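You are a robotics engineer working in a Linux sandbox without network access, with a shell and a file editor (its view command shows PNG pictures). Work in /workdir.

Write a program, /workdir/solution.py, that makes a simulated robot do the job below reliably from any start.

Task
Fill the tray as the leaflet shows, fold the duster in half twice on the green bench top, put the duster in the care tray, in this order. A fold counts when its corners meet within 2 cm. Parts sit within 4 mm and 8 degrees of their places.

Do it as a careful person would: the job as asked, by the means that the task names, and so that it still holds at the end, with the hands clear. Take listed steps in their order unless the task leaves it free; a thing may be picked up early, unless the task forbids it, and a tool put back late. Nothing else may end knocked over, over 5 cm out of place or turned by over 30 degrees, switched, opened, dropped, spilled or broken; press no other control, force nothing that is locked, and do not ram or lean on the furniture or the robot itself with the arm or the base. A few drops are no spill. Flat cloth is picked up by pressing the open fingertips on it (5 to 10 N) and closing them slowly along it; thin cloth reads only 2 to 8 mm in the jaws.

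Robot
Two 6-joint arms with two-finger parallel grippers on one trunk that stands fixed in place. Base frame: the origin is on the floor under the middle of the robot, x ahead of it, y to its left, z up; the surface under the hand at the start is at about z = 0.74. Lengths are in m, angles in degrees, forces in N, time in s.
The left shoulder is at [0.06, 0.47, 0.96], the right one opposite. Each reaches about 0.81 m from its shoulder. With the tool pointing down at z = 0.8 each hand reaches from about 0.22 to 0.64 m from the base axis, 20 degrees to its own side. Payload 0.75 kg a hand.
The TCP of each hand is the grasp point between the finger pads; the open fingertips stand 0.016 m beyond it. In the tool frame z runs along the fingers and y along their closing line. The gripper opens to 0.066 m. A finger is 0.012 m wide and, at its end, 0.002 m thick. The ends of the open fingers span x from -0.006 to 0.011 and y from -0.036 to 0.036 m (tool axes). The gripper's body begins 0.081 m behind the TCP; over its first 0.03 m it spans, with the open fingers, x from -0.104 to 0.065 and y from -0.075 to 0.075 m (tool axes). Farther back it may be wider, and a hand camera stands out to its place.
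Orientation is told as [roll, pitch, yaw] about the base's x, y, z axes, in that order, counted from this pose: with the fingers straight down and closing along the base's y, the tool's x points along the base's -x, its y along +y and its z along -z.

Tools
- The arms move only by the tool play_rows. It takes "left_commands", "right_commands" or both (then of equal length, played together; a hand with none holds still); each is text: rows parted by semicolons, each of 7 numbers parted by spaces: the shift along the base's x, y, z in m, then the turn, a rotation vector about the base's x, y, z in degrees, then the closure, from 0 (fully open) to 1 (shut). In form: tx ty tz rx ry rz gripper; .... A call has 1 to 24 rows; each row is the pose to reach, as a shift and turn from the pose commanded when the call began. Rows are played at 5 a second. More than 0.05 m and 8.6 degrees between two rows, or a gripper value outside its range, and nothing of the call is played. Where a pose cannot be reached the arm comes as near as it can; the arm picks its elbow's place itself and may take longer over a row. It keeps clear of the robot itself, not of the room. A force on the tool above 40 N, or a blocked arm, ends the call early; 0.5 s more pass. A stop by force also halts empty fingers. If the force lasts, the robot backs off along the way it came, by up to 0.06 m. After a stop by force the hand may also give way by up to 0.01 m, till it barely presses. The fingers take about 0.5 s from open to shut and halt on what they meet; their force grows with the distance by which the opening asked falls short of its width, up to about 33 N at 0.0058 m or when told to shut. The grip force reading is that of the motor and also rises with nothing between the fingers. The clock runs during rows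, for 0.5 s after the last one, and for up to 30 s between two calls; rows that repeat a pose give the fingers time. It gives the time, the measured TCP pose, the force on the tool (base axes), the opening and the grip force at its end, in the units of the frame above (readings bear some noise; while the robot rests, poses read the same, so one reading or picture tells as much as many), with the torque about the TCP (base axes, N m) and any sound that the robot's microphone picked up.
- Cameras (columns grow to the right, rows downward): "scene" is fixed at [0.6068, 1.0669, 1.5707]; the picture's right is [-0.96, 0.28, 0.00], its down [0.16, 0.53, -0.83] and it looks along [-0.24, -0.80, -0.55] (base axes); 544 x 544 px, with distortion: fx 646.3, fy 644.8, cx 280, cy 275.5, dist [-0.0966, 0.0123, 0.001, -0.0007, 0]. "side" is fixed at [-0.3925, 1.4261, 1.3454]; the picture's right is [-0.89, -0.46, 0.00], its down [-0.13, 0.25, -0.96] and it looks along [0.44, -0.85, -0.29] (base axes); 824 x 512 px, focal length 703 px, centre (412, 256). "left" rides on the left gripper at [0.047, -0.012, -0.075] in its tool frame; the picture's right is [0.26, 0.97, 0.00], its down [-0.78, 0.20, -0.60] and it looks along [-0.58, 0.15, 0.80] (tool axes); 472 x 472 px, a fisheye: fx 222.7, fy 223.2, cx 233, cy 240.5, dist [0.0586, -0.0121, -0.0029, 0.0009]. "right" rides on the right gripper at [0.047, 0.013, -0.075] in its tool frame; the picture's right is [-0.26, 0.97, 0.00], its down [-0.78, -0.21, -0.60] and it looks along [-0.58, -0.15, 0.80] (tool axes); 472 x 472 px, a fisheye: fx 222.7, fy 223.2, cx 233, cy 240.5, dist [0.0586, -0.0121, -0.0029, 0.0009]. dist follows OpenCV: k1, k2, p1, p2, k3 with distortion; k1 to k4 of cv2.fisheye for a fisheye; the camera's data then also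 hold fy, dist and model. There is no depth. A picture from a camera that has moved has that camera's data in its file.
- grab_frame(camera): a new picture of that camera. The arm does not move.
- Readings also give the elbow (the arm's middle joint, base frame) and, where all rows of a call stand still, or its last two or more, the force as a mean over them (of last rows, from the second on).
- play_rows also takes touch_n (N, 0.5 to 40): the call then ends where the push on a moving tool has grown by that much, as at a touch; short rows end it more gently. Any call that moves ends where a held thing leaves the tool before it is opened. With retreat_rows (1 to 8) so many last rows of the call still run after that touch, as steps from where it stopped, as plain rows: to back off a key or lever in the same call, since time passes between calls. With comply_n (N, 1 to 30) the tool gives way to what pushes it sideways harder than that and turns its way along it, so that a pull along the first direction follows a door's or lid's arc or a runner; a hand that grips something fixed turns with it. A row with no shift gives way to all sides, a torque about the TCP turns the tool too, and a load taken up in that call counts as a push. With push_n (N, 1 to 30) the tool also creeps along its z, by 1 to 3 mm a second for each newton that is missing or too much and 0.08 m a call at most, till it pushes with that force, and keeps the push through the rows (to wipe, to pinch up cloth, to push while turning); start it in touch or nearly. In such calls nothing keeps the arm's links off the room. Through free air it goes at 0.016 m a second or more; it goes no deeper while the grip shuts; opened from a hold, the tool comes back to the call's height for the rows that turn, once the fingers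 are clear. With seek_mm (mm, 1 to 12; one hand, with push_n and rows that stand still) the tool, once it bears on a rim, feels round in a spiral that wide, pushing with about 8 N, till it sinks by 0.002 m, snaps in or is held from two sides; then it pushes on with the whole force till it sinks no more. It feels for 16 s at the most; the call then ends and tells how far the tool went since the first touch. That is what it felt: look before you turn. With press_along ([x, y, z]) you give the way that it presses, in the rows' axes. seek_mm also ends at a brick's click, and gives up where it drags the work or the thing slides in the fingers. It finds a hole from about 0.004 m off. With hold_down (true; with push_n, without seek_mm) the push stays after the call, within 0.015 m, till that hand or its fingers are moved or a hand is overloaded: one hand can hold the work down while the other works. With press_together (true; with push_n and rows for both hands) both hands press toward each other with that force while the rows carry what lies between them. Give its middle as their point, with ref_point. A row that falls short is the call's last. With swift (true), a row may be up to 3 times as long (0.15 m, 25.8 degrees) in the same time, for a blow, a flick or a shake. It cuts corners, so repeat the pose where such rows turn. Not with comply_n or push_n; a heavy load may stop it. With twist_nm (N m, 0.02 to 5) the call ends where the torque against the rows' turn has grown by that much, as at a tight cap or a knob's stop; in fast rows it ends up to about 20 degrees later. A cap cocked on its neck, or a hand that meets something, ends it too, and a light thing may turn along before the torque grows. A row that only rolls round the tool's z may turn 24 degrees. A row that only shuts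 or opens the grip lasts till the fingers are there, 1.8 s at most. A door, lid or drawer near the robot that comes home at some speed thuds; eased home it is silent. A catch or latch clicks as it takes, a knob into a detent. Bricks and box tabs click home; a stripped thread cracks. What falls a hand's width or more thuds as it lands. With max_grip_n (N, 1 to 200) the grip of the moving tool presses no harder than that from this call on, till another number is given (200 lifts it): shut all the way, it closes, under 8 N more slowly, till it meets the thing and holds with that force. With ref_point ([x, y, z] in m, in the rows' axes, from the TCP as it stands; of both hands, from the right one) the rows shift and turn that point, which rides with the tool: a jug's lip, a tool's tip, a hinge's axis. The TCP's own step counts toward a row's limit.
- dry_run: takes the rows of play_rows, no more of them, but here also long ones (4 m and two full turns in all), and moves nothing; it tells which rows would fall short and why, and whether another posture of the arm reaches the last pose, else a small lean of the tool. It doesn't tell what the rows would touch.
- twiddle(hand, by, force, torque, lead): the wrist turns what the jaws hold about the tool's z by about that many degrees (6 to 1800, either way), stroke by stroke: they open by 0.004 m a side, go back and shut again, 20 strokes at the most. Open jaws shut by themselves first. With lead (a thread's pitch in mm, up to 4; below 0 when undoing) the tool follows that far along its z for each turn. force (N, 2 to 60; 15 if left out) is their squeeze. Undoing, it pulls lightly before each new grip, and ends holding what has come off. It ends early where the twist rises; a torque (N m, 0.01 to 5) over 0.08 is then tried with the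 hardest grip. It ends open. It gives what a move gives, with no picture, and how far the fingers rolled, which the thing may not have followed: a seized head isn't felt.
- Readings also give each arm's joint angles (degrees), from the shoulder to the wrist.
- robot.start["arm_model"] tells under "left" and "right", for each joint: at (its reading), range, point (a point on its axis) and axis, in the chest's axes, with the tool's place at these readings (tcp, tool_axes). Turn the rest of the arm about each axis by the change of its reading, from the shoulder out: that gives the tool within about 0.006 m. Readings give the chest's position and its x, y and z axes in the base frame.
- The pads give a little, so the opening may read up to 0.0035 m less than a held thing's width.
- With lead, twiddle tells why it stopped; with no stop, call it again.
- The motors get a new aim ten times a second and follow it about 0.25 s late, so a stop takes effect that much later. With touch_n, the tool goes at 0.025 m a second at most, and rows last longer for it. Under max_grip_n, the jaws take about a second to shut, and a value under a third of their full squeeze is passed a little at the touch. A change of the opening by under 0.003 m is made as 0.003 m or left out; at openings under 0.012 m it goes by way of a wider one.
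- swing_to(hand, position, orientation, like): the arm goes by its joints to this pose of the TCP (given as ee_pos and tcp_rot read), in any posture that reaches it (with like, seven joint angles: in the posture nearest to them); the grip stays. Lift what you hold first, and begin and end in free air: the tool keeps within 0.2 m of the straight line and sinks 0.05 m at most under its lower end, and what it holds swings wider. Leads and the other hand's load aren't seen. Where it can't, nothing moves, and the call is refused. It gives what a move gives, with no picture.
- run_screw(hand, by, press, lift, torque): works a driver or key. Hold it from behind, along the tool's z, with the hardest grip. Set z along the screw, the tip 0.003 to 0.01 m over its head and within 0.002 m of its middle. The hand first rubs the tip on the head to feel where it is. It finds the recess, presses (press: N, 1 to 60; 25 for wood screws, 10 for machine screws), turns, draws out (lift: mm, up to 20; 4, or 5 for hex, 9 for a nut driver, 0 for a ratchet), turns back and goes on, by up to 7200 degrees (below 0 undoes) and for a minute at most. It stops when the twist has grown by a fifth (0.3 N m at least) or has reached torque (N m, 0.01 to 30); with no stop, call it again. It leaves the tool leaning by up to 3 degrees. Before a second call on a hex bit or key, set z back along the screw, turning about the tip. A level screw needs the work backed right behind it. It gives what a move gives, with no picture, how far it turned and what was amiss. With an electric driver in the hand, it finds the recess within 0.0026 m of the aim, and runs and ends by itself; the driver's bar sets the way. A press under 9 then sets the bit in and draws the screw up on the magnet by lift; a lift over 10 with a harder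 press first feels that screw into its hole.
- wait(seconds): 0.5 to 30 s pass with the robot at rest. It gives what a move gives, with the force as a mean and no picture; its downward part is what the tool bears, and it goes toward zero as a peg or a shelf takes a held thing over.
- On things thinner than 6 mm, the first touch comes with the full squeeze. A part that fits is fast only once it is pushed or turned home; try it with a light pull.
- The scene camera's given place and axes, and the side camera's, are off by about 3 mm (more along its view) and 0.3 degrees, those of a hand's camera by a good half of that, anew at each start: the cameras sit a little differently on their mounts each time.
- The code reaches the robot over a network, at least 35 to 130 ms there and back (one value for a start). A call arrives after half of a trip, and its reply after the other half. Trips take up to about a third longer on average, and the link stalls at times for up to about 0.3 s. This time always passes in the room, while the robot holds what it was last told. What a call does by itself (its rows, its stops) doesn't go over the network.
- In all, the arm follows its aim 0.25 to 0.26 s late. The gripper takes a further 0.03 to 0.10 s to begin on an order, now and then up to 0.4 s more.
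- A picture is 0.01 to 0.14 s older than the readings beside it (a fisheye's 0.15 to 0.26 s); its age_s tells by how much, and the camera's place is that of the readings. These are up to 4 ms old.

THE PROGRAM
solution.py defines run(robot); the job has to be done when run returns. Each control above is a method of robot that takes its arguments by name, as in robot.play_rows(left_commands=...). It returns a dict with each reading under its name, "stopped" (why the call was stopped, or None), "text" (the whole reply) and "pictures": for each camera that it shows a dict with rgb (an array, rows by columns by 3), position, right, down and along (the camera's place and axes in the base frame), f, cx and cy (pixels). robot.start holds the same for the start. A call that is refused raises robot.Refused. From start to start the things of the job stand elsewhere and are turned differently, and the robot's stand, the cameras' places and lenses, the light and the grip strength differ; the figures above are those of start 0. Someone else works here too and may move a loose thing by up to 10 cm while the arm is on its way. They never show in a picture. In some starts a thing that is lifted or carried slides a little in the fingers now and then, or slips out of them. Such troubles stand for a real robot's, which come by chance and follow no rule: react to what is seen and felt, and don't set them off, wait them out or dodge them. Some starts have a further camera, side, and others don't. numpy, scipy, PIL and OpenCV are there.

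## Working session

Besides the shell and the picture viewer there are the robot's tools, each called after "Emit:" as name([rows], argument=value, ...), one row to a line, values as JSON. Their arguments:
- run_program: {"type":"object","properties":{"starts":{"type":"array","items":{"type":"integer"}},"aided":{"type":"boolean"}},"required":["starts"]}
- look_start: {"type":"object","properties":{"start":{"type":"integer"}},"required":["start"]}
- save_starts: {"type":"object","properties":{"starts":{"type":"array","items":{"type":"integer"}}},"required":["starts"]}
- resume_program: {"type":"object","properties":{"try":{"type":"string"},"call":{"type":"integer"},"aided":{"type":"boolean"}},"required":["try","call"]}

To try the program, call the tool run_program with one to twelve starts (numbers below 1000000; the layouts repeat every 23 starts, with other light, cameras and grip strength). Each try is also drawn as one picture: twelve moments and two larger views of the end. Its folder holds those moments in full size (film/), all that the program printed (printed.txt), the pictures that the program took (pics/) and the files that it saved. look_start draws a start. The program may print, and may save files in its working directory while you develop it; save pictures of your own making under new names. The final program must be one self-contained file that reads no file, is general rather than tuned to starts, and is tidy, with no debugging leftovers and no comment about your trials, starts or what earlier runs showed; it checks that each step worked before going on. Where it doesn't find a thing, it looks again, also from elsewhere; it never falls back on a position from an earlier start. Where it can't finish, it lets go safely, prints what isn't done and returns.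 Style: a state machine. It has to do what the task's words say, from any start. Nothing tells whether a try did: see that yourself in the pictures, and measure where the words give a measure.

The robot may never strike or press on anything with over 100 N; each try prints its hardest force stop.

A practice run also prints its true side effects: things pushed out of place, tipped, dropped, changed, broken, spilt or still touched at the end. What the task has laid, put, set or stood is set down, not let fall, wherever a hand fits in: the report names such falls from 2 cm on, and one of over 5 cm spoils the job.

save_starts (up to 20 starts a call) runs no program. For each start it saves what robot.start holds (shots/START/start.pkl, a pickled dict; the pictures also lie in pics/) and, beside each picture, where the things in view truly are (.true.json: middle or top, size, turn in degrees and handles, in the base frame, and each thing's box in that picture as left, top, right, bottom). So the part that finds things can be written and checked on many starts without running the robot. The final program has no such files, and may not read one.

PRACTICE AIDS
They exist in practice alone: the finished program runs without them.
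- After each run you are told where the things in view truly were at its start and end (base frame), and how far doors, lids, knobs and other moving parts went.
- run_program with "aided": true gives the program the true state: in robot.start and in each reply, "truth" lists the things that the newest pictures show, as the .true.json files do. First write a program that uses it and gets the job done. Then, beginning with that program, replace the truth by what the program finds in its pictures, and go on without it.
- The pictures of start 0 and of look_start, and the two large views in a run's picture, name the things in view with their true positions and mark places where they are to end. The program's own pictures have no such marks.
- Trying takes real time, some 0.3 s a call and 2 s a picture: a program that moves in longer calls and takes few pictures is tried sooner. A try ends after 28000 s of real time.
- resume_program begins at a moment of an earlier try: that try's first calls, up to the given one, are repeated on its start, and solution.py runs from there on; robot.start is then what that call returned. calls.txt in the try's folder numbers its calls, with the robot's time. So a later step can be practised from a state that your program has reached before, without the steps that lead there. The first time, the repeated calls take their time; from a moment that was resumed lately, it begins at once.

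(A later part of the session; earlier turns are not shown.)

```bash
cd /workdir; cat src/s3_site.py src/s3b_outline.py
```

```text
# ---------------------------------------------------------------- the bench

LYING = turn([0, 90, 0])          # lays a part on its side, with its top toward x


class Load:
    """A part in a hand: its frame is in the tool's, with y along the closing line."""

    def __init__(self, arm, part, frame, width):
        self.arm, self.part, self.frame, self.width = arm, part, frame, width
        self.opening = min(FULL_OPEN, width + 0.026)
        self.lying = False        # whether it is held so that it cannot be stood up

    @property
    def pose(self):
        return self.arm.pose @ self.frame

    @property
    def gripped(self):
        return self.arm.width > self.part.radius

    def hand_for(self, frame):
        return frame @ inverse(self.frame)


class Site:
    """What the hand cameras have shown of the bench."""

    CELLS = np.stack(np.meshgrid(np.arange(0.2, 0.8, 0.01), np.arange(-0.8, 0.66, 0.01)), axis=-1).reshape(-1, 2)
    CLOTH_HEIGHT = 0.065

    def __init__(self, body):
        self.body, self.atlas = body, Atlas(body.arms)
        self.bare = np.zeros(len(self.CELLS), bool)
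        self.yellow = np.zeros(len(self.CELLS), bool)
        self.parts = []           # the marks of the parts that are still on the bench
        self.tray = None
        self.tray_touched = False
        self.tray_seen = None     # the tray's frame in the last picture
        self.steps = list(range(len(TRAY.POCKETS)))   # the leaflet's steps that are still to do
        self.load = None
        self.stowed = False       # whether the duster has been taken to the tray

    @property
    def wanted(self):
        """The parts that should be on the bench."""
        return [TRAY.POCKETS[step][0] for step in self.steps[bool(self.load):]]

    @property
    def filled(self):
        return [step for step in range(len(TRAY.POCKETS)) if step not in self.steps]

    def view_tray(self, x=0.0, yaw=0.0):
        """Has the right hand look down on the tray, from higher up if it is no longer where it was; gives the picture."""
        for y, height in ((0, 0.19), (0.06, 0.27), (-0.06, 0.27)):
            self.body.travel(self.body.right, self.tray.frame @ tool([x, y, height], yaw, 20))
            picture, _ = self.look(self.body.right, hunt=True)
            if self.tray_seen is not None:
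                return picture
        raise Setback("the tray is not in sight")

    def look(self, arm, hunt=False):
        """Takes a picture and notes what it shows; gives it and the marks of the parts in it."""
        picture = self.body.picture(arm)
        if self.load and self.load.arm is arm:
            self.see_load(picture)
        tray = self.see_tray(picture, hunt)
        fits = self.see_parts(picture)
        known = self.parts + ([self.tray] if self.tray and not self.tray_touched else [])
        everything = fits + ([tray] if tray else [])
        marks = dict(zip(everything, self.atlas.add(picture, everything, known)))
        self.tray_seen = tray and tray.frame
        if tray:
            self.tray, self.tray_touched = marks[tray], False
        seen = [marks[fit] for fit in fits]
        self.parts = seen + [m for m in self.parts if m not in seen and not self.is_gone(m, picture, seen)]
        self.see_ground(picture)
        return picture, seen

    def see_load(self, picture):
        load = self.load
        guess = picture.hand @ load.frame
        fit = picture.fit(load.part, guess, [0.002, 0.0005, 0.002, 0.6, 2, 0.01], (5, 3, 2))
        if not fit.good(0.7):
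            slid = [nudged(guess, np.r_[-drop * UP, 0, 0, 0]) @ pose(UP * load.part.grip, turn([0, lean, 0])) @ pose(-UP * load.part.grip)
                    for drop in (0, 0.006, 0.012) for lean in (-16, -8, 0, 8, 16)]
            others = [picture.fit(load.part, frame, [0.004, 0.0005, 0.004, 0.6, 6, 0.01], (10, 7, 5, 3, 2)) for frame in slid]
            fit = max([fit] + others, key=lambda f: f.share)
        if fit.good():
            load.frame = inverse(picture.hand) @ fit.frame
        picture.hide(apply(picture.hand @ load.frame, load.part.hull()))

    def see_tray(self, picture, hunt):
        fit = None
        if self.tray and dist(self.tray.pos[:2], picture.pos[:2]) < 0.3:
            shown = picture.open.copy()
            for step in self.filled:
                picture.hide(apply(self.tray.frame @ TRAY.seat(step), TRAY.POCKETS[step][0].hull()))
            fit = picture.fit_tray(self.tray.frame)
            picture.open = shown
        return fit or (picture.find_tray() if hunt else None)

    @staticmethod
    def in_view(picture, points):
        near = np.linalg.norm(points - picture.pos[:2], axis=1) < min(0.3, 1.5 * (picture.pos[2] - BENCH_Z))
        return near & (points[:, 0] > 0.2) & (points[:, 0] < 0.7)

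    def see_parts(self, picture):
        def where(points):
            return self.in_view(picture, points) & (self.from_tray(points) > 0.005)

        wanted = self.wanted
        slack = [0.004, 0.004, 0.004, 3, 3, 0.01]
        found = [fit for part in PARTS if part in wanted for fit in picture.search(part, [pose(at((0, 0)))], where, slack)
                 if fit.good(0.65 if part is CORK else 0.6)]
        again = [picture.fit_part(m.shape, m.frame, slack) for m in self.parts if where(m.pos[None, :2])[0]]
        found = [fit for fit in found + [f for f in again if f.good(0.65) and f.rate > 0.35] if tilt(fit.frame) < 12]
        fits = []
        for fit in sorted(found, key=lambda f: -f.rate * f.share):
            apart = all(dist(fit.pos, f.pos) > 0.8 * (fit.shape.radius + f.shape.radius) for f in fits)
            if apart and sum(f.shape is fit.shape for f in fits) < wanted.count(fit.shape):
                fits.append(fit)
        return fits

    def floor(self, points):
        """How high above the bench a thing rests at these points (x, y)."""
        x = (points - self.tray.pos[:2]) @ self.tray.frame[:2, 0]
        return np.where(self.from_tray(points) > 0, 0, np.where(x > TRAY.INSERT_FROM, TRAY.INSERT_TOP, TRAY.FLOOR))

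    def find_fallen(self, picture, part):
        """The frame of such a part that lies on its side or stands astray in the tray; None if none shows."""
        fits = []
        for floor, ground in ((0, "bench"), (TRAY.FLOOR, "lit wood"), (TRAY.INSERT_TOP, "black")):
            def where(points):
                return self.in_view(picture, points) & (self.floor(points) == floor)

            leans = (0, 18, -18) if floor and part is BOTTLE else (0,)
            lying = [pose(at((0, 0), floor + part.radius + abs(lean) / 2000), turn(UP * yaw) @ turn([0, 90 - lean, 0])) @ pose(-UP * part.height / 2)
                     for yaw in range(0, 360, 20) for lean in leans]
            slack, reverse = [0.003, 0.005, 0.005, 8, 5, 0.01], pose(2 * UP * part.key_height, turn([180, 0, 0]))
            for fit in picture.search(part.lit(), lying, where, slack, ground):
                fits += [fit, picture.fit_part(fit.shape, fit.frame @ reverse, slack, ground)]
            if floor:
                standing = [pose(at((0, 0), height)) for height in {floor, TRAY.FLOOR}]
                fits += picture.search(part, standing, where, [0.004, 0.004, 0.004, 8, 8, 0.01], ground)
        others = [apply(self.tray.frame @ TRAY.seat(step), UP * TRAY.POCKETS[step][0].height / 2) for step in self.filled]
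        others += [apply(mark.frame, UP * mark.shape.height / 2) for mark in self.parts]
        fits = [fit for fit in fits if fit.good() and fit.rate > 0.3 and all(dist(apply(fit.frame, UP * part.height / 2), other) > 0.02 for other in others)]
        if not fits:
            return None
        frame = max(fits, key=lambda fit: fit.rate * fit.share ** 4).frame
        if tilt(frame) < 45:
            return pose(frame[:3, 3])
        middle, lean = apply(frame, UP * part.height / 2), 90 - tilt(frame)
        lean *= part is BOTTLE and abs(lean) > 9 and self.floor(middle[None, :2])[0] > 0
        height = self.floor(middle[None, :2])[0] * (not lean) + part.radius + (TRAY.FLOOR + part.height / 2 * abs(np.sin(np.radians(lean)))) * bool(lean)
        middle = picture.ground(picture.pixels(middle), height)
        return pose(middle, turn(UP * heading(frame[:3, 2])) @ turn([0, 90 - lean, 0])) @ pose(-UP * part.height / 2)

    def is_gone(self, mark, picture, seen):
        if any(dist(mark.pos, m.pos) < mark.shape.radius + m.shape.radius + 0.005 for m in seen):
            return True
        axis = apply(mark.frame, UP * np.linspace(0.2, 0.9, 4)[:, None] * mark.shape.height)
        green = sample(picture.like(COLOUR["bench"]), picture.pixels(axis)) > 0.6
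        return dist(mark.pos[:2], picture.pos[:2]) < 0.2 and picture.sees(axis).all() and green.all()

    def see_ground(self, picture):
        for mark in self.parts:
            picture.hide(apply(mark.frame, mark.shape.hull()))
        points = np.c_[self.CELLS, np.full(len(self.CELLS), BENCH_Z)]
        slant = np.linalg.norm(self.CELLS - picture.pos[:2], axis=1) / (picture.pos[2] - BENCH_Z)
        shown, pixels = picture.sees(points), picture.pixels(points)
        bare, yellow = (sample(picture.like(COLOUR[name]), pixels) > 0.4 for name in ("bench", "cloth"))
        steep = shown & (slant < 0.7)
        self.bare[steep], self.yellow[steep] = bare[steep], yellow[steep]
        self.bare |= shown & bare & (slant < 1.5)
        self.yellow &= ~self.bare & (self.from_tray(self.CELLS) > 0.01)

    def from_tray(self, points):
        """How far these points (x, y) lie outside the tray."""
        if not self.tray:
            return np.ones(len(points))
        local = (points - self.tray.pos[:2]) @ self.tray.frame[:2, :2]
        return (np.abs(local) - TRAY.HALF).max(axis=1)

    def obstacles(self, but=None, seated=False):
        """Rows of x, y, radius and height; the parts in the tray count only if asked for."""
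        parts = [[*m.pos[:2], m.shape.radius, m.shape.height] for m in self.parts if m is not but]
        for part, place, _, _ in [TRAY.POCKETS[step] for step in self.filled if seated]:
            parts.append([*apply(self.tray.frame, [*place, 0])[:2], part.radius, part.height + TRAY.FLOOR])
        cloth = [[*cell, -0.01, self.CLOTH_HEIGHT] for cell in self.CELLS[self.yellow]]
        tray = [[*cell, 0.005, TRAY.HEIGHT] for cell in self.CELLS[np.abs(self.from_tray(self.CELLS) + 0.005) < 0.006]]
        return np.array(parts + cloth + tray + [[9, 9, 0, 0]])


# ---------------------------------------------------------------- the duster as it lies

SIDE = 0.288                      # the duster's side


class Tip:
    """A point of the outline that may be one of the duster's corners."""

    def __init__(self, ring, index):
        around = np.roll(ring, -index, axis=0)
        self.index, self.pos = index, at(around[0])
        self.angles = [wrap(heading(around[-n] - around[0]) - heading(around[n] - around[0]) - 180) + 180 for n in (6, 12, 25)]
        self.inward = heading(unit(around[15] - around[0]) + unit(around[-15] - around[0]))
        self.bent = sum(from_line(side, side[0], side[-1]).max() for side in (around[3:30], around[-30:-3]))
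        near, middle, _ = self.angles
        self.odds = np.exp(-(max(near - 105, 0) / 25) ** 2 - (max(middle - 97, 0) / 20) ** 2) / (1 + (self.bent / 0.012) ** 2)


class Outline:
    """The duster's outline, put together from pictures. Its ring runs anticlockwise."""

    STEP, FIRST = 0.002, np.array([0.14, -0.7])
    GRID = np.stack(np.meshgrid(np.arange(0.14, 0.82, STEP), np.arange(-0.7, 0.66, STEP), [BENCH_Z + 0.002]), axis=-1)[:, :, 0]

    def __init__(self, pictures, floor=0.0):
        sums, weights = np.zeros(self.GRID.shape), np.full(self.GRID.shape[:2], 1e-9)
        for picture in pictures:
            pixels = picture.pixels(self.GRID + UP * floor)
            weight = sample(picture.open, pixels) * (0.3 / np.linalg.norm(self.GRID - picture.pos, axis=2)) ** 6
            likes = np.dstack([picture.like(COLOUR[name]) for name in ("cloth", "bench", "wood")])
            sums, weights = sums + weight[..., None] * sample(likes, pixels), weights + weight
        cloth, bench, wood = np.moveaxis(sums, 2, 0) / weights
        votes = cloth - np.maximum(np.maximum(bench, wood), 0.25)
        self.known = weights > 0.01
        mask = np.uint8((votes > 0) & self.known)
        contours, _ = cv2.findContours(cv2.morphologyEx(mask, cv2.MORPH_CLOSE, np.ones((3, 3))), cv2.RETR_EXTERNAL, cv2.CHAIN_APPROX_NONE)
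        contour = max(contours, key=cv2.contourArea, default=np.zeros((1, 1, 2), np.int32))
        self.area = cv2.contourArea(contour) * self.STEP ** 2
        self.found = self.area > 0.006
        if self.found:
            self.mask = cv2.drawContours(0 * mask, [contour], 0, 1, -1)
            self.middle = at(self.GRID[self.mask > 0].mean(axis=0))
            self.unseen = self.GRID[(cv2.dilate(self.mask, np.ones((5, 5))) > 0) & ~self.known]
            self.ring = self.trace(contour[:, 0] if cv2.contourArea(contour, True) > 0 else contour[::-1, 0], votes)
            self.corners, self.stray = self.quad()
            self.points = np.array([at(self.ring[(self.ring @ (c - self.middle)[:2]).argmax()]) for c in self.corners])
            self.sides = np.linalg.norm(self.points - np.roll(self.points, -1, axis=0), axis=1)
            self.diagonals = np.linalg.norm(self.points[:2] - self.points[2:], axis=1)

    def trace(self, cells, votes):
        """Evenly spaced points along the line where the votes change sign."""
        votes = cv2.GaussianBlur(votes.astype(np.float32), (0, 0), 0.7)
        field, points = np.dstack([votes, *np.gradient(votes)[::-1]]), cells.astype(float)
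        for _ in range(2):
            vote, slope = np.split(sample(field, points), [1], axis=1)
            points -= np.clip(vote * slope / ((slope ** 2).sum(axis=1, keepdims=True) + 0.01), -0.6, 0.6)
        points = sum(np.roll(points, n, axis=0) for n in (-1, 0, 0, 1)) / 4 * self.STEP + self.FIRST
        run = np.cumsum(np.linalg.norm(points - np.roll(points, 1, axis=0), axis=1))
        return np.stack([np.interp(np.arange(0, run[-1], self.STEP), run, c, period=run[-1]) for c in points.T], axis=1)

    def tips(self):
        ahead, behind = (np.roll(self.ring, n, axis=0) - self.ring for n in (-8, 8))
        sharp = (unit(ahead) * unit(behind)).sum(axis=1) - 2 * (ahead[:, 0] * behind[:, 1] < ahead[:, 1] * behind[:, 0])
        peak = sharp >= np.max([np.roll(sharp, n) for n in range(-10, 11)], axis=0)
        return [Tip(self.ring, i) for i in np.flatnonzero(peak & (sharp > -0.87))]

    def bow(self, one, other):
        """How far the outline strays from a straight line between two tips."""
        ring, steps = np.roll(self.ring, -one.index, axis=0), (other.index - one.index) % len(self.ring)
        return min(from_line(part, ring[0], ring[steps]).max() for part in (ring[:steps + 1], ring[steps:]))

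    def quad(self):
        """Four corners that span the outline, anticlockwise, and how far the outline strays from their sides."""
        corners = cv2.boxPoints(cv2.minAreaRect(self.ring.astype(np.float32))).astype(float)
        corners = corners[np.argsort([heading(c - self.middle[:2]) for c in corners])]
        for _ in range(3):
            away = np.array([from_line(self.ring, a, b) for a, b in zip(corners, np.roll(corners, -1, axis=0))])
            lines = []
            for i in range(4):
                own = self.ring[away.argmin(axis=0) == i]
                if len(own) < 10:
                    return np.array([at(c) for c in corners]), 1.0
                dx, dy, x, y = cv2.fitLine(own.astype(np.float32), cv2.DIST_L1, 0, 1e-4, 1e-3)[:, 0]
                lines.append(np.cross([x, y, 1], [x + dx, y + dy, 1]))
            meets = np.cross(np.roll(lines, 1, axis=0), lines)
            corners = meets[:, :2] / (meets[:, 2:] + 1e-12)
        return np.array([at(c) for c in corners]), float(away.min(axis=0).max())

    def side(self, facing):
        """The ends of the side that faces nearest to a heading."""
        ends = zip(self.corners, np.roll(self.corners, -1, axis=0))
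        return min(ends, key=lambda side: abs(wrap(heading(side[1] - side[0]) - 90 - facing)))

    def misfit(self, length, breadth):
        """How far the four sides and the diagonals are from those of a rectangle."""
        sides = np.linalg.norm(self.corners - np.roll(self.corners, 1, axis=0), axis=1)
        skew = abs(dist(*self.corners[::2]) - dist(*self.corners[1::2])) / 2
        return max(skew, min(np.abs(np.roll(sides, n) - [length, breadth] * 2).max() for n in (0, 1)))

    def notches(self):
        """The ends of the stretches where the outline falls back behind its convex hull."""
        hull = np.sort(cv2.convexHull(self.ring.astype(np.float32), returnPoints=False)[:, 0])
        parts = [np.roll(self.ring, -a, axis=0)[:(b - a) % len(self.ring) + 1] for a, b in zip(hull, np.roll(hull, -1))]
        return [(at(part[0]), at(part[-1])) for part in parts if from_line(part, part[0], part[-1]).max() > 0.0012]

    def gape(self, facing):
        """How far apart the corners of the twice folded duster are, whose last crease faces a heading.

        A corner out of place leaves a notch beside the others, blunts their tip, or makes the stack too long or too broad."""
        start, corner = self.side(facing + 90)
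        frame = pose(corner, turn(UP * heading(start - corner)))
        x, y = (local := (self.ring - frame[:2, 3]) @ frame[:2, :2]).T
        near, far = local[(x < 0.05) & (y > -0.06)], x[(x > 0.1) & (np.abs(y + 0.035) < 0.015)]
        if not len(near) or not len(far):
            return np.inf
        inner, outer = (near[(near @ along(way)[:2]).argmax()] for way in (110, 160))
        notches = [dist(a, b) + 0.007 for a, b in self.notches() if max(dist(a, corner), dist(b, corner)) < 0.045]
        return max([1.25 * dist(inner, outer), np.median(far) - outer[0] - SIDE / 2 + 0.003, -y[x < outer[0] + 0.06].min() - SIDE / 2 + 0.003] + notches)

    def measure(self, start, end):
        """A side that should run from start to end: the frame at its true middle, with x along it and y inward."""
        half, frame = dist(start, end) / 2, pose((start + end) / 2, turn(UP * heading(end - start)))
        x, y = ((self.ring - frame[:2, 3]) @ frame[:2, :2]).T
        ends = [x[(np.abs(x - sign * half) < 0.022) & (np.abs(y - 0.027) < 0.015)] for sign in (-1, 1)]
        flanks = [y[(np.abs(x - place) < 0.018) & (np.abs(y) < 0.022)] for place in (0.028 - half, 0, half - 0.028)]
        if min(map(len, ends + flanks)) < 8:
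            return None
        first, middle, last = map(np.median, flanks)
        return frame @ pose([sum(map(np.median, ends)) / 2, middle, 0], turn(UP * heading([2 * half - 0.056, last - first])))
```

```bash
cd /workdir; cat src/s4b_handling.py; cat dev/t58.py dev/v.py dev/e45.py
```

```text
# ---------------------------------------------------------------- hands on cloth

FINGERTIPS = pose([0.0035, 0, TIP])   # the point between the fingers' ends, in the tool's frame
DOWN = [0, 0, -1]


def fingertips(arm):
    return (arm.pose @ FINGERTIPS)[:3, 3]


def over(spot, yaw, lean=0.0, toward=None):
    """The TCP pose that has the fingertips at this spot."""
    return tool(spot, yaw, lean, toward) @ inverse(FINGERTIPS)


def clash(one, other):
    """Whether the grippers' bodies would touch in these two poses."""
    low, high = np.array([-0.104, -0.075, -0.14]), np.array([0.065, 0.075, -0.081])
    box = np.stack(np.meshgrid(*np.linspace(low, high, 6).T), axis=-1).reshape(-1, 3)
    points = apply(inverse(one) @ other, box)
    return bool(((points > low - 0.01) & (points < high + 0.01)).all(axis=1).any())


class Handling:
    """The ways in which the fingers work on cloth that lies on the bench."""

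    PUSH = 10
    PACE = 0.008                  # by how much the opening changes from row to row

    def __init__(self, body):
        self.body, self.misses = body, 0

    def press(self, hands, opening, push=PUSH):
        """Sets the fingertips on the cloth, both hands at once so that neither drags it from under the other."""
        body = self.body
        body.go({arm: [raised(arm.pose, 0.08), (shifted(hand, UP * 0.06), opening), shifted(hand, UP * 0.03)]
                 for arm, hand in hands.items()}, rest=1)
        for arm, hand in hands.items():
            body.come_down(arm, shifted(hand, UP * 0.016), within=0.0012, tries=4)
        body.shift({arm: [UP * (hand[2, 3] - arm.pos[2]) * share for share in (0.3, 0.6, 0.8, 1)] for arm, hand in hands.items()})
        self.level(hands, push)

    def level(self, arms, push):
        """Rolls each pressing hand till the torque shows that its two fingers share the load."""
        def roll(arm):
            return np.degrees(np.arcsin(arm.pose[2, 1]))

        axes = {arm: unit(np.cross(arm.pose[:3, 1], UP)) for arm in arms}
        steps = {arm: np.clip(-roll(arm), -8, 8) for arm in arms}
        for _ in range(8):
            self.body.shift({arm: [np.r_[0, 0, 0, axes[arm] * steps[arm]]] * 3 for arm in arms}, push_n=push, press_along=DOWN)
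            pressing = {arm: arm.force[2] > push - 3 for arm in arms}
            for arm in arms:
                uneven = -(arm.torque @ axes[arm]) / (max(arm.force[2], 3) * (arm.width / 2 + 0.003))
                side = np.sign(uneven) * (abs(uneven) > 0.4 and pressing[arm] and arm.width > 0.025)
                steps[arm] = -side * np.clip(side * roll(arm), 0.3, 8)
            if all(pressing.values()) and not any(steps.values()):
                break

    def stroke(self, arms, opening, push, drift=None, pace=PACE):
        """Takes the fingers slowly to an opening while they press; each hand may drift by some step meanwhile."""
        for _ in range(3):
            count = min(22, int(max(abs(opening - arm.width) for arm in arms) / pace) + 1)
            rows = {arm: [(shifted(arm.reading, share * (drift[arm] if drift else 0)), arm.width + share * (opening - arm.width))
                          for share in np.r_[np.arange(1, count + 1) / count, 1]] for arm in arms}
            if not self.body.play(rows, push_n=push, press_along=DOWN):
                break
            drift = None

    def bear(self, arms, push, rows):
        self.body.shift({arm: [np.zeros(3)] * rows for arm in arms}, push_n=push, press_along=DOWN)

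    def pinch(self, hands, opening, push=PUSH, pace=PACE, neat=False):
        """Gathers a ridge of cloth between the fingers and lifts it a little. A neat ridge is a single, thin one.

        The joints' friction can pass for a push, so each miss makes the next pinch firmer."""
        push = min(push + 3 * self.misses, 20)
        self.press(hands, opening, push)
        self.stroke(hands, 0, push, pace=pace)
        for _ in range(3 * neat):
            if all(arm.width < 0.004 for arm in hands):
                break
            self.stroke(hands, opening, push)
            self.stroke(hands, 0, push, pace=0.003)
        self.lift(hands, 0.03)
        self.misses = 0 if all(self.holds(arm) for arm in hands) else self.misses + 1
        if self.misses:
            raise Setback("the fingers missed the duster")

    def lift(self, arms, height):
        self.body.shift({arm: [UP * h for h in np.linspace(0, height, int(height / 0.02) + 2)[1:]] for arm in arms})

    @staticmethod
    def holds(arm):
        return 0.0005 < arm.width < 0.025

    def carry(self, paths, **options):
        self.body.go(paths, **{"step": 0.02, "rest": 1, **options})
        if not all(self.holds(arm) for arm in paths):
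            raise Setback("the duster slipped out of the fingers")

    def stretch(self, most, pull=7):
        """Draws the hands apart till the cloth between them is taut, or to the most it can be; gives the span then."""
        left, right = self.body.arms
        for _ in range(5):
            across = fingertips(left) - fingertips(right)
            slack = most - dist(across, 0)
            if slack < 0.003 or (right.force - left.force) @ unit(across) > 2 * pull + 1:
                break
            steps = np.outer(np.linspace(0, slack / 2 + 0.001, int(slack / 0.016) + 3)[1:], unit(across))
            self.body.shift({left: steps, right: -steps}, touch_n=pull)
        return dist(fingertips(left), fingertips(right))

    def release(self, arms, opening=0.04, away=np.zeros(3)):
        """Opens the fingers and takes them up; on the way they may tip the ridge over that they held."""
        self.body.grip({arm: opening for arm in arms}, rest=2)
        self.body.shift({arm: [UP * h + away * min(h, 0.03) for h in (0.008, 0.016, 0.028, 0.05, 0.08)] for arm in arms})

    def draw_apart(self, hands, length):
        """Draws the cloth longer between the shut fingertips of both hands."""
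        body, (one, other) = self.body, hands
        body.go({arm: [raised(arm.pose, 0.1), (shifted(hand, UP * 0.06), 0.004), shifted(hand, UP * 0.015)] for arm, hand in hands.items()}, rest=1)
        body.shift({arm: [(hand[:3, 3] - arm.pos) * share for share in (0.5, 1)] for arm, hand in hands.items()})
        self.bear(hands, 8, 5)
        across = fingertips(one) - fingertips(other)
        for _ in range(4):
            slack = length + dist(across, 0) - dist(fingertips(one), fingertips(other))
            if slack < 0.002:
                break
            steps = np.outer([0.3, 0.6, 1, 1], unit(across) * slack / 2)
            body.shift({one: steps, other: -steps}, push_n=8, press_along=DOWN)
        self.lift(hands, 0.06)

    def slide(self, arm, middle, target, turned):
        """Shifts and turns lying cloth under the open fingertips."""
        self.press({arm: over(middle, arm.azimuth(middle) - turned / 2, 24)}, FULL_OPEN)
        goal = nudged(arm.pose, np.r_[(target - fingertips(arm))[:2], 0, 0, 0, turned])
        for _ in range(6):
            miss = offset(arm.pose, goal) * [1, 1, 0, 0, 0, 1]
            if dist(miss[:2], 0) < 0.012 and abs(miss[5]) < 5:
                break
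            share = 1 / max(1, abs(miss[5]) / 45, dist(miss[:2], 0) / 0.12)
            self.body.move({arm: [nudged(arm.pose, miss * share * s) for s in (0.33, 0.67, 1)]}, step=0.012, swing=5, push_n=self.PUSH, press_along=DOWN)
            self.level([arm], self.PUSH)
        self.lift([arm], 0.06)
"""find_fallen on recorded pictures"""
from data import *
import sys,time
np.set_printoptions(precision=0,suppress=True,linewidth=200)
for run,first,last,step in (('084_start29',90,200,1),('084_start35',241,262,4),('084_start31',112,175,1),('084_start25',180,190,3),('011_start0',290,322,4)):
    site=None; name={1:'oil bottle'}.get(step,'filler stick'); part=NAME[name]; out=[]; T=None
    try: th=pickle.load(open(f'/workdir/runs/{run}/cal.pkl','rb'))
    except: th=None
    for p in pictures(run,shift=True):
        if th: p.arm.errors=th[p.arm.side][0]; p.place(p.arm.pose)
        T=true_tray(p) if true_tray(p) is not None else T
        if p.i<first or p.i>last or T is None: continue
        b=type('B',(),{})(); b.arms=(p.arm,p.arm); site=Site(b); site.steps=list(range(step,5)); site.tray=Mark(TRAY,T)
        t=[t for t in p.truth if t['name']==name and t['tilt']>45]
        t0=time.time(); f=site.find_fallen(p,part)
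        if t and site.in_view(p,np.array([t[0]['centre'][:2]]))[0] or f is not None: out.append('%d:%s'%(p.i,'-' if f is None else '%s h%.0f t%.0f %.1fs'%((apply(f,UP*part.height/2)-(t[0]['centre'] if t else 0))*1e3,heading(f[:3,2]),tilt(f),time.time()-t0)))
    print(run,' | '.join(out))
"""v.py run: the close-up pictures"""
import sys,cv2,numpy as np
from harness import calls
from base import mont,wr
run=sys.argv[1]; st,L=calls(run); ims=[]
for l in open('/workdir/runs/%s/log.txt'%run):
    if 'closeup' in l:
        n=int(l.split()[0]); im=list(L[n-1][2]['pictures'].values())[0]['rgb'][60:360,86:386]; im=cv2.resize(im,(500,500),interpolation=cv2.INTER_CUBIC)
        cv2.putText(im,str(n),(3,14),0,0.5,(255,0,255),2); ims.append(im)
wr(mont(ims,min(len(ims),3)))
"""the whole job with a log; on even starts the duster is unpacked and done again"""
from cy import *
N=int(os.path.basename(os.getcwd()).split('start')[1])
def run(robot):
    job=prepare(robot); spies(job)
    spy(Site,'find_fallen',lambda s,r,p,part:r is not None and '%s heading %.0f tilt %.0f'%(apply(r,UP*part.height/2)*1e3,heading(r[:3,2]),tilt(r)))
    spy(Filling,'free_spot',lambda s,r:'%s tilt %.0f'%(r[:3,3]*1e3,tilt(r)))
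    spy(Folding,'find_front',lambda s,r:save(job))
    Job.PATIENCE=float(open('/workdir/dev/patience').read())
    inspect=job.handlers[State.INSPECT]
    def again():
        state=inspect()
        if state is State.DONE:
            log('FINISHED',gaps(corners()))
            if N%2==0 and job.body.clock<Job.PATIENCE-600: return State.UNPACK
        return state
    job.handlers[State.INSPECT]=again
    job.run(); log('END',job.site.filled,time.process_time())
```

```bash
cd /workdir; cat src/s2_body.py
```

```text
# ---------------------------------------------------------------- pictures

def sample(image, pixels):
    if not pixels.size:
        return np.zeros(pixels.shape[:-1] + image.shape[2:], image.dtype)
    flat = np.asarray(pixels, np.float32).reshape(len(pixels), -1, 2)
    return cv2.remap(image, flat, None, cv2.INTER_LINEAR).reshape(pixels.shape[:-1] + image.shape[2:])


class Fit:
    """A thing's pose as a picture shows it. root and rest are the picture's evidence: |root @ step - rest| is least."""

    def __init__(self, shape, frame, root, rest, found, share):
        self.shape, self.frame, self.root, self.rest, self.found, self.share = shape, frame, root, rest, found, share
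        self.rate = 0.0

    @property
    def pos(self):
        return self.frame[:3, 3]

    def good(self, share=0.55, found=20):
        return self.share >= share and self.found >= found


class Picture:
    """A fisheye picture of a hand camera. Its frame has x to the right, y down and z along the view."""

    def __init__(self, shot, arm):
        self.rgb = shot["rgb"].astype(np.float32)
        self.focal = np.array([shot["f"], shot["fy"]])
        self.middle = np.array([shot["cx"], shot["cy"]])
        self.bend = np.array(shot["dist"], float)
        axes = Rotation.from_matrix(np.array([shot["right"], shot["down"], shot["along"]]).T).as_matrix()
        self.mount = shifted(inverse(arm.reading) @ pose(shot["position"], axes), arm.camera_shift)
        self.arm, self.reading, self.joints, self.width = arm, arm.reading, arm.joints, arm.width
        self.place(arm.pose)
        self.tones = self.colour_tones()
        self.maps = {}
        self.open = np.zeros(self.rgb.shape[:2], np.uint8)
        cv2.circle(self.open, tuple(self.middle.astype(int)), int(1.15 * self.focal[0]), 1, -1)
        self.open[int(0.88 * len(self.open)):] = self.open[:3] = self.open[:, :3] = self.open[:, -3:] = 0
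        self.whole = self.open.copy()
        fingers = Fingers(self.width)
        for points in fingers.both(fingers.WEDGE) + fingers.both(fingers.KNUCKLE):
            self.hide(apply(self.hand, points))
        self.clear = self.open.copy()

    def colour_tones(self):
        logs = np.log(cv2.GaussianBlur(self.rgb, (0, 0), 0.8) + 8)
        tones = np.dstack([logs[..., 0] - logs[..., 1], logs[..., 2] - logs[..., 1], logs[..., 1]])
        few = tones[::4, ::4].reshape(-1, 3)
        green = few[(few[:, 0] < -0.1) & (few[:, 1] < 0.03) & (few[:, 1] > -0.35) & (few[:, 2] > 4.2)]
        if len(green) > 1500 or (self.arm.bench_tone is None and len(green)):
            self.arm.bench_tone = np.r_[np.median(green[:, :2], axis=0), np.percentile(green[:, 2], 70)].astype(np.float32)
        return tones if self.arm.bench_tone is None else tones - self.arm.bench_tone

    def like(self, colour):
        if colour not in self.maps:
            self.maps[colour] = likeness(self.tones, colour)
        return self.maps[colour]

    def place(self, hand):
        """Takes the picture as made with the TCP at this pose."""
        self.hand = hand
        self.frame = hand @ self.mount
        self.pos = self.frame[:3, 3]

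    def stretch(self, angle):
        return np.polyval(np.r_[self.bend[::-1], 1.0], angle * angle)

    def pixels(self, points):
        q = (np.asarray(points) - self.pos) @ self.frame[:3, :3]
        side = np.hypot(q[..., 0], q[..., 1]) + 1e-12
        angle = np.minimum(np.arctan2(side, q[..., 2]), 1.6)
        return q[..., :2] * (angle * self.stretch(angle) / side)[..., None] * self.focal + self.middle

    def rays(self, pixels):
        m = (np.asarray(pixels, float) - self.middle) / self.focal
        angle = radius = np.linalg.norm(m, axis=-1) + 1e-12
        for _ in range(5):
            angle = radius / self.stretch(angle)
        q = np.concatenate([m * (np.sin(angle) / radius)[..., None], np.cos(angle)[..., None]], axis=-1)
        return q @ self.frame[:3, :3].T

    def ground(self, pixels, height=0.0):
        """Where these pixels' rays are so high above the bench."""
        rays = self.rays(pixels)
        return self.pos + rays * ((BENCH_Z + height - self.pos[2]) / np.minimum(rays[..., 2], -0.05))[..., None]

    def hide(self, points):
        """Leaves out of account what the convex hull of these points covers."""
        way = unit(points - self.pos)
        view = unit(way.mean(axis=0))
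        side = unit(np.cross(view, self.frame[:3, 0] + [0, 0, 0.1]))
        flat = way @ np.array([side, np.cross(view, side)]).T / np.maximum(way @ view, 0.05)[:, None]
        hull = points[cv2.convexHull(flat.astype(np.float32), returnPoints=False)[:, 0]]
        outline = hull[:, None] + (np.roll(hull, -1, axis=0) - hull)[:, None] * np.linspace(0, 1, 8)[:, None]
        outline = [self.pixels(outline.reshape(-1, 3)).round().astype(np.int32)]
        cv2.fillPoly(self.open, outline, 0)
        cv2.polylines(self.open, outline, True, 0, 5)

    def sees(self, points):
        return sample(self.open, self.pixels(np.atleast_2d(points))) > 0

    def match(self, edges, reach, mask):
        """Looks for each edge within reach (px) of where it should be: its pixel, its normal and whether it is there."""
        pixels = self.pixels(edges.points)
        tangent = unit(self.pixels(edges.points + 1e-4 * edges.tangents) - pixels)
        normal = tangent[:, ::-1] * [1, -1]
        normal *= np.sign(((self.pixels(edges.points + 1e-4 * edges.across) - pixels) * normal).sum(1))[:, None]
        steps = np.arange(-reach - 3.5, reach + 3.6, 0.5)
        line = pixels[:, None] + steps[:, None] * normal[:, None]
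        profile = sum(sample(self.rgb, line + side * tangent[:, None]) for side in (-1, 0, 1)) / 3
        change = np.linalg.norm(profile[:, 7:-3] - profile[:, 3:-7], axis=2)
        tones, clear, steps = sample(self.tones, line), sample(mask, line) > 0, steps[5:-5]
        before, after = tones[:, :-10], tones[:, 10:]
        known = (edges.after != ANY)[:, None]
        fitting = likeness(before, edges.before[:, None]) * np.where(
            known, likeness(after, edges.after[:, None]), 1 - 0.8 * likeness(after, edges.before[:, None]))
        peak = (change >= np.roll(change, 1, axis=1)) & (change >= np.roll(change, -1, axis=1))
        score = np.minimum(change, 20 + 0.2 * change) * (0.15 + fitting) * peak * clear[:, 5:-5] * np.exp(-0.5 * (steps / reach) ** 2)
        best = score[:, 2:-2].argmax(axis=1) + 2
        rows, near = np.arange(len(best))[:, None], best[:, None] + np.arange(-2, 3)
        weight = change[rows, near] - change[rows, near].min(axis=1, keepdims=True) + 1e-6
        shift = (weight * steps[near]).sum(axis=1) / weight.sum(axis=1)
        return pixels + shift[:, None] * normal, normal, score[rows[:, 0], best] > 3.5

    def fit(self, shape, guess, spread, reaches=(4, 3, 2), mask=None):
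        """Lays the shape's edges on the picture's. spread: how far off the guess may be, in its own axes."""
        mask = self.open if mask is None else mask
        frame, spread = guess, np.array(spread, float)
        prior = np.kron(np.eye(2), guess[:3, :3].T) / spread[:, None]
        for reach in reaches:
            edges = shape.edges(apply(inverse(frame), self.pos))
            edges = edges.only(sample(mask, self.pixels(apply(frame, edges.points))) > 0)
            if len(edges.points) < 10:
                break
            targets, normals, there = self.match(edges.moved(frame), reach, mask)
            if there.sum() < 8:
                break
            own, targets, normals = edges.points[there], targets[there], normals[there]
            for _ in range(3):
                points = apply(frame, own)
                moved = self.pixels(points + 1e-5 * np.vstack([np.zeros(3), np.eye(3)])[:, None])
                miss = ((targets - moved[0]) * normals).sum(axis=1)
                slope = ((moved[1:] - moved[0]) * normals).sum(axis=2).T / 1e-5
                slope = np.hstack([slope, np.radians(np.cross(points - frame[:3, 3], slope))])
                weight = 1 / np.sqrt(1 + (3 * miss / reach) ** 2) / (0.12 * np.sqrt(len(miss)))
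                step = np.linalg.lstsq(np.vstack([slope * weight[:, None], prior]),
                                       np.r_[miss * weight, prior @ offset(frame, guess)], rcond=None)[0]
                frame, miss = nudged(frame, step), miss - slope @ step
        else:
            basis, root = np.linalg.qr(slope * weight[:, None])
            found = int((np.abs(miss) < 1.0).sum())
            return Fit(shape, frame, root, basis.T @ (miss * weight), found, found / len(there))
        return Fit(shape, guess, np.zeros((6, 6)), np.zeros(6), 0, 0.0)

    def camera_shift(self):
        """How far the camera sits off its stated place, as the open fingers show it; None if they don't."""
        fit = self.fit(Fingers(self.width), self.hand, [0.003] * 3 + [0.01] * 3, (10, 6, 3, 2), self.whole)
        return self.arm.camera_shift - apply(inverse(self.hand), fit.pos) if fit.good(0.75) else None

    def rate(self, shape, frame, shifts, margin, ground="bench"):
        """How well the colours on both sides of its edges suit the shape at each of these shifts."""
        edges = shape.edges(apply(inverse(frame), self.pos)).moved(frame)
        edges = edges.only(slice(None, None, len(edges.points) // 60 + 1))
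        across = unit(np.cross(edges.tangents, edges.points - self.pos))
        across *= margin * np.sign((across * edges.across).sum(axis=1))[:, None]
        first, second = (self.pixels(edges.points + side * across + shifts[:, None]) for side in (-1, 1))
        before, after = sample(self.tones, first), sample(self.tones, second)
        beyond = np.maximum(likeness(after, COLOUR[ground]) * (shape is not BENCH), 0.5 - 0.5 * likeness(after, edges.before))
        suits = likeness(before, edges.before) * np.where(edges.after == ANY, beyond, likeness(after, edges.after))
        clear = (sample(self.open, first) > 0) & (sample(self.open, second) > 0)
        return (suits * clear).sum(axis=1) / (0.75 * clear.sum(axis=1) + 0.25 * len(across))

    def fit_part(self, part, guess, slack, ground="bench"):
        fit = self.fit(part, guess, slack)
        fit.rate = self.rate(part, fit.frame, np.zeros((1, 3)), max(0.0015, 2 * dist(fit.pos, self.pos) / self.focal[0]), ground)[0]
        return fit

    def search(self, part, stances, where, slack, ground="bench"):
        """All parts of a kind that the picture shows, best first.

        stances: the poses to try, at x = y = 0; where: tells for points on the bench whether to look there."""
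        rows, columns = np.nonzero(((self.like(part.key_colour) > 0.4) & (self.open > 0))[::2, ::2])
        candidates = []
        for stance in stances:
            key = apply(stance, UP * part.key_height)
            seeds = self.ground(np.c_[columns, rows] * 2, key[2] - BENCH_Z)[:, :2] - key[:2]
            seeds = seeds[where(seeds)]
            tiles = np.floor(seeds / 0.05)
            for tile in np.unique(tiles, axis=0):
                some = seeds[(tiles == tile).all(axis=1)]
                low, high = some.min(axis=0) - 0.008, some.max(axis=0) + 0.008
                frame = shifted(stance, np.r_[(low + high) / 2, 0])
                margin = max(0.002, 2 * dist(frame[:3, 3], self.pos) / self.focal[0])
                grid = np.stack(np.meshgrid(*(np.arange(-h, h, margin) for h in (high - low) / 2), [0.0]), axis=-1).reshape(-1, 3)
                rates = self.rate(part, frame, grid, margin, ground)
                candidates.append((rates.max(), shifted(frame, grid[rates.argmax()])))
        fits = []
        for rate, frame in sorted(candidates, key=lambda c: -c[0])[:8]:
            middle = apply(frame, UP * part.height / 2)
            if rate > 0.7 * part.least and all(dist(middle, apply(f.frame, UP * part.height / 2)) > 1.8 * part.radius for f in fits):
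                fit = self.fit_part(part, frame, slack, ground)
                if fit.good(0.45) and fit.rate > part.least:
                    fits.append(fit)
        return sorted(fits, key=lambda f: -f.rate * f.share)

    def scan(self, shape, frames, reach, step):
        """The best rated pose of a large shape, among these frames shifted by up to reach in x and y."""
        grid = np.stack(np.meshgrid(*(np.arange(-r, r + 1e-6, step) for r in reach), [0.0]), axis=-1).reshape(-1, 3)
        rates = np.array([self.rate(shape, frame, grid, step) for frame in frames])
        which, where = np.unravel_index(rates.argmax(), rates.shape)
        return shifted(frames[which], grid[where])

    def fit_tray(self, guess):
        """The tray, if it is at the guess or was only pushed a little."""
        fit = self.fit(TRAY, guess, [0.005, 0.005, 0.0015, 0.5, 0.5, 2], (8, 5, 3, 2))
        if not fit.good(0.75, 35):
            rough = self.scan(TRAY, [nudged(guess, np.r_[np.zeros(5), yaw]) for yaw in (-3, 0, 3)], (0.024, 0.024), 0.003)
            fit = self.fit(TRAY, rough, [0.005, 0.005, 0.003, 1, 1, 2], (8, 5, 3, 2))
        return fit if fit.good(0.7, 35) else None

    def find_tray(self):
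        rows, columns = np.nonzero(((self.like(COLOUR["wood"]) > 0.5) & (self.open > 0))[::4, ::4])
        spots = self.ground(np.c_[columns, rows] * 4, 0.01)
        spots = spots[(spots[:, 0] > 0.25) & (spots[:, 0] < 0.62) & (np.abs(spots[:, 1] - self.pos[1]) < 0.4)]
        if len(spots) < 60:
            return None
        frames = [pose(at(np.median(spots, axis=0)), turn(UP * yaw)) for yaw in range(-24, 25, 6)]
        rough = self.scan(TRAY, frames, (0.14, 0.14), 0.014)
        rough = self.scan(TRAY, [nudged(rough, np.r_[np.zeros(5), yaw]) for yaw in (-4, -2, 0, 2, 4)], (0.018, 0.018), 0.006)
        fit = self.fit(TRAY, rough, [0.01, 0.01, 0.01, 4, 4, 3], (10, 8, 6, 4, 3, 2))
        return fit if fit.good(0.6, 50) else None

    def find_bench_edge(self):
        """The x of the bench's front edge, abreast of the camera; None if it doesn't show."""
        frames = [pose(at((0.25, self.pos[1])), turn(UP * yaw)) for yaw in range(-12, 13, 2)]
        fit = self.fit(BENCH, self.scan(BENCH, frames, (0.12, 0), 0.005), [0.01, 1e-4, 1e-4, 0.01, 0.01, 3], (6, 4, 2))
        return fit.pos[0] if fit.good(0.6, 30) else None


# ---------------------------------------------------------------- calibration

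class Mark:
    """A thing at rest on the bench."""

    def __init__(self, shape, frame):
        self.shape = shape
        self.frame = pose(at(frame[:3, 3]), turn(UP * heading(frame[:3, 0])))
        self.first = self.frame
        self.quality = 0.0

    @property
    def pos(self):
        return self.frame[:3, 3]


class Atlas:
    """Fits the arms' models and the things' places together, so that all pictures of resting things agree."""

    JITTER = np.array([0.0007] * 3 + [0.15] * 3)     # what the arms' models leave unexplained
    GATE = 30

    def __init__(self, arms):
        self.arms = arms
        self.terms = len(Arm.SPREAD)
        self.marks, self.views = [], []
        self.doubt = np.diag(np.tile(Arm.SPREAD, 2) ** 2)

    def hand(self, view):
        correction, slope = view["arm"].correction(view["joints"])
        return correction @ view["reading"], slope

    def evidence(self, view, sightings):
        """For each sighting: its misses, and their slopes by all unknowns and by the hand's pose."""
        hand, by_terms = self.hand(view)
        camera = hand @ view["mount"]
        first = self.terms * self.arms.index(view["arm"])
        for mark, seen, root, rest in sightings:
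            seen, root = camera @ seen, root @ np.kron(np.eye(2), camera[:3, :3].T)
            by_hand = -root.copy()
            by_hand[:, 3:] -= root[:, :3] @ np.radians(np.cross(np.eye(3), seen[:3, 3] - hand[:3, 3])).T
            slope = np.zeros((6, len(self.doubt)))
            slope[:, first:first + self.terms] = by_hand @ by_terms
            place = 2 * self.terms + 3 * self.marks.index(mark)
            slope[:, place:place + 3] = root[:, [0, 1, 5]]
            yield root @ offset(seen, mark.frame) - rest, slope, by_hand * self.JITTER

    def solve(self, rounds):
        for _ in range(rounds):
            loose = [[0.1, 0.1, 0.01 if isinstance(mark.shape, Round) else 10] for mark in self.marks]
            spread = np.concatenate([Arm.SPREAD] * 2 + loose)
            state = np.concatenate([arm.errors for arm in self.arms] + [offset(m.first, m.frame)[[0, 1, 5]] for m in self.marks])
            normal, pull = np.diag(1 / spread ** 2), -state / spread ** 2
            for view in self.views:
                if view["sightings"]:
                    miss, slope, jitter = (np.concatenate(c) for c in zip(*self.evidence(view, view["sightings"])))
                    weight = np.linalg.inv(np.diag(np.repeat(view["distrust"], 6)) + jitter @ jitter.T)
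                    normal, pull = normal + slope.T @ weight @ slope, pull - slope.T @ weight @ miss
                    view["last"] = miss, slope, weight
            self.doubt = np.linalg.inv(normal)
            step = self.doubt @ pull
            for view in self.views:
                if view["sightings"]:
                    miss, slope, weight = view["last"]
                    left = (weight @ (miss + slope @ step)).reshape(-1, 6) * np.array(view["distrust"])[:, None]
                    view["distrust"] = list(1 + (left ** 2).sum(axis=1) / 6)
            for i, arm in enumerate(self.arms):
                arm.errors = arm.errors + step[i * self.terms:(i + 1) * self.terms]
            for mark, (x, y, yaw) in zip(self.marks, step[2 * self.terms:].reshape(-1, 3)):
                mark.frame = nudged(mark.frame, np.array([x, y, 0, 0, 0, yaw]))

    def surprise(self, view, sighting):
        miss, slope, jitter = next(self.evidence(view, [sighting]))
        return miss @ np.linalg.solve(np.eye(6) + jitter @ jitter.T + slope @ self.doubt @ slope.T, miss)

    def add(self, picture, fits, known):
        """Takes in a picture's fits and gives the mark of each: one of the known ones, or a new one.

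        The picture and the fits are moved to where the models now put them."""
        view = dict(arm=picture.arm, joints=picture.joints, reading=picture.reading, mount=picture.mount, sightings=[], distrust=[])
        self.views.append(view)
        to_camera, axes = inverse(picture.frame), np.kron(np.eye(2), picture.frame[:3, :3])
        marks = {}
        for batch in ([f for f in fits if f.shape is not STICK], [f for f in fits if f.shape is STICK]):
            for fit in batch:
                seen = (to_camera @ fit.frame, fit.root @ axes, fit.rest)
                rated = [(self.surprise(view, (m, *seen)), m) for m in known if m.shape is fit.shape and m not in marks.values()]
                surprise, mark = min(rated, key=lambda r: r[0], default=(np.inf, None))
                if surprise > self.GATE:
                    mark = Mark(fit.shape, self.hand(view)[0] @ picture.mount @ seen[0])
                    self.marks.append(mark)
                    self.doubt = np.pad(self.doubt, (0, 3))
                mark.quality, marks[fit] = max(mark.quality, fit.rate * fit.share), mark
                view["sightings"].append((mark, *seen))
                view["distrust"].append(1.0)
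            if batch:
                self.solve(3 if len(self.views) < 12 else 1)
        picture.place(self.hand(view)[0])
        for fit in fits:
            fit.frame = picture.frame @ to_camera @ fit.frame
        return [marks[fit] for fit in fits]


# ---------------------------------------------------------------- motion

class Body:
    """Moves both arms. All poses are true ones, as far as the arms' models know them."""

    def __init__(self, robot):
        self.robot, self.clock = robot, 0.0
        self.left, self.right = Arm("left", robot.start), Arm("right", robot.start)
        self.arms = (self.left, self.right)

    def call(self, control, **arguments):
        try:
            reply = getattr(self.robot, control)(**arguments)
        except self.robot.Refused as refusal:
            raise Setback(f"{control} was refused: {refusal}")
        if "left_ee_pos" in reply:
            self.clock = reply["clock"]
            for arm in self.arms:
                arm.read(reply)
        return reply

    def picture(self, arm):
        return Picture(self.call("grab_frame", camera=arm.side)["pictures"][arm.side], arm)

    def play(self, paths, step=0.048, swing=8.3, rest=0, **options):
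        """Takes each arm through its (read pose, opening) pairs, all in step; tells why they ended early, if they did."""
        legs = {arm: [(arm.reading, arm.aim_width)] + [(arm.eased(frame), width) for frame, width in path] for arm, path in paths.items()}
        rows = {arm: [] for arm in paths}
        for i in range(len(next(iter(paths.values())))):
            steps = {arm: offset(legs[arm][i][0], legs[arm][i + 1][0]) for arm in paths}
            count = int(max(max(dist(s[:3], 0) / step, dist(s[3:], 0) / swing) for s in steps.values())) + 1
            for arm in paths:
                (frame, width), last_width = legs[arm][i], legs[arm][i + 1][1]
                rows[arm] += [(nudged(frame, share * steps[arm]), width + share * (last_width - width)) for share in np.arange(1, count + 1) / count]
        return self.send({arm: steps + steps[-1:] * rest for arm, steps in rows.items()}, options)

    def send(self, rows, options):
        origin = {arm: arm.reading for arm in rows}
        for first in range(0, len(next(iter(rows.values()))), 24):
            commands = {}
            for arm, steps in rows.items():
                steps = steps[first:first + 24]
                numbers = [np.r_[offset(origin[arm], frame), np.clip(1 - width / FULL_OPEN, 0, 1)] for frame, width in steps]
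                commands[arm.side + "_commands"] = ";".join(" ".join(f"{x:.5f}" for x in row) for row in numbers)
                origin[arm], arm.aim_width = steps[-1]
            reply = self.call("play_rows", **commands, **options)
            short = [f"{key}: {why}" for key, why in reply.items() if "out of reach" in key]
            if reply["stopped"] or short:
                return reply["stopped"] or short[0]
        return None

    def move(self, paths, step=0.04, swing=8.0, **options):
        """Takes each arm through its waypoints. A waypoint is a pose, or a pose and an opening."""
        legs = {arm: [] for arm in paths}
        for arm, waypoints in paths.items():
            joints, width = arm.joints, arm.aim_width
            for waypoint in waypoints:
                target, width = waypoint if isinstance(waypoint, tuple) else (waypoint, width)
                frame, joints = arm.as_read(target, joints)
                legs[arm].append((frame, width))
        return self.play(legs, step, swing, **options)

    def go(self, paths, **options):
        """A move that has to come to its end."""
        stop = self.move(paths, **options)
        if stop:
            raise Setback(stop)

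    def shift(self, steps, **options):
        """Plays steps as they are, counted from the present command."""
        return self.play({arm: [(nudged(arm.reading, np.r_[step, 0, 0, 0][:6]), arm.aim_width) for step in rows]
                          for arm, rows in steps.items()}, **options)

    def grip(self, widths, rest=1, **options):
        return self.play({arm: [(arm.reading, width)] * (1 + rest) for arm, width in widths.items()}, **options)

    def travel(self, arm, target, width=FULL_OPEN, level=0.145):
        """Takes an empty hand up, across and down."""
        self.go({arm: [raised(arm.pose, level), (raised(target, level), width), target]}, rest=1)

    def park(self, arm):
        """Takes a hand out of the other one's way."""
        side = np.sign(arm.shoulder[1])
        place = tool(at((0.33, 0.47 * side), 0.24))
        if dist(arm.pos, place[:3, 3]) > 0.05:
            self.travel(arm, place)

    def unwind(self, arm):
        """Lifts an empty hand, and brings an arm whose wrist has turned over or is at its end back into its usual posture."""
        self.move({arm: [raised(arm.pose, 0.17), (raised(arm.pose, 0.17), FULL_OPEN)]}, step=0.025, rest=1)
        if arm.joints[4] < 5 or abs(arm.joints[3]) > 110 or not arm.bends_to(raised(arm.pose, 0.17)):
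            for _ in range(3):
                self.shift({arm: [raised(arm.pose, 0.17)[:3, 3] - arm.pos]})
            outward = arm.azimuth(arm.pos)
            spot = at(arm.shoulder + 0.4 * along(outward), 0.25)
            self.call("swing_to", hand=arm.side, position=spot.tolist(), orientation=[0, 0, outward], like=arm.posture)

    def other(self, arm):
        return self.left if arm is self.right else self.right

    def can_reach(self, arm, target):
        step = offset(arm.reading, arm.as_read(target, arm.joints)[0])
        row = " ".join(f"{x:.5f}" for x in np.r_[step, 1 - arm.aim_width / FULL_OPEN])
        return "every row is in reach" in self.call("dry_run", **{arm.side + "_commands": row})

    def come_down(self, arm, target, within=0.0008, tries=6):
        """Comes to the target from above, and again till it is hit.

        Friction leaves the same rest each time if every joint comes from the same side."""
        out = along(arm.azimuth(arm.pos))
        aside = np.r_[0.006 * out + 0.006 * np.cross(UP, out), -2.5 * out + 3 * UP]
        for attempt in range(tries):
            miss = offset(arm.pose, target)
            if attempt and dist(miss[:2], 0) < within + 0.0001 * attempt and abs(miss[2]) < 0.0025:
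                break
            miss = offset(arm.reading, arm.as_read(target, arm.joints)[0]) * (0.8 if attempt > 1 else 1)
            course = [(0.6, 0.024), (1, 0.036), (1, 0.036), (0.6, 0.03), (0.25, 0.024), (0, 0.018), (0, 0.012), (0, 0.008), (0, 0.004), (0, 0)]
            first = max(1, int(np.ceil(max(dist(miss[:3], 0) / 0.02, dist(miss[3:], 0) / 4))))
            rows = [np.r_[0, 0, rise, 0, 0, 0] + aside * share + miss for share, rise in course]
            stop = self.shift({arm: [rows[0] * (i + 1) / first for i in range(first)] + rows[1:]})
            if stop:
                raise Setback(stop)
```

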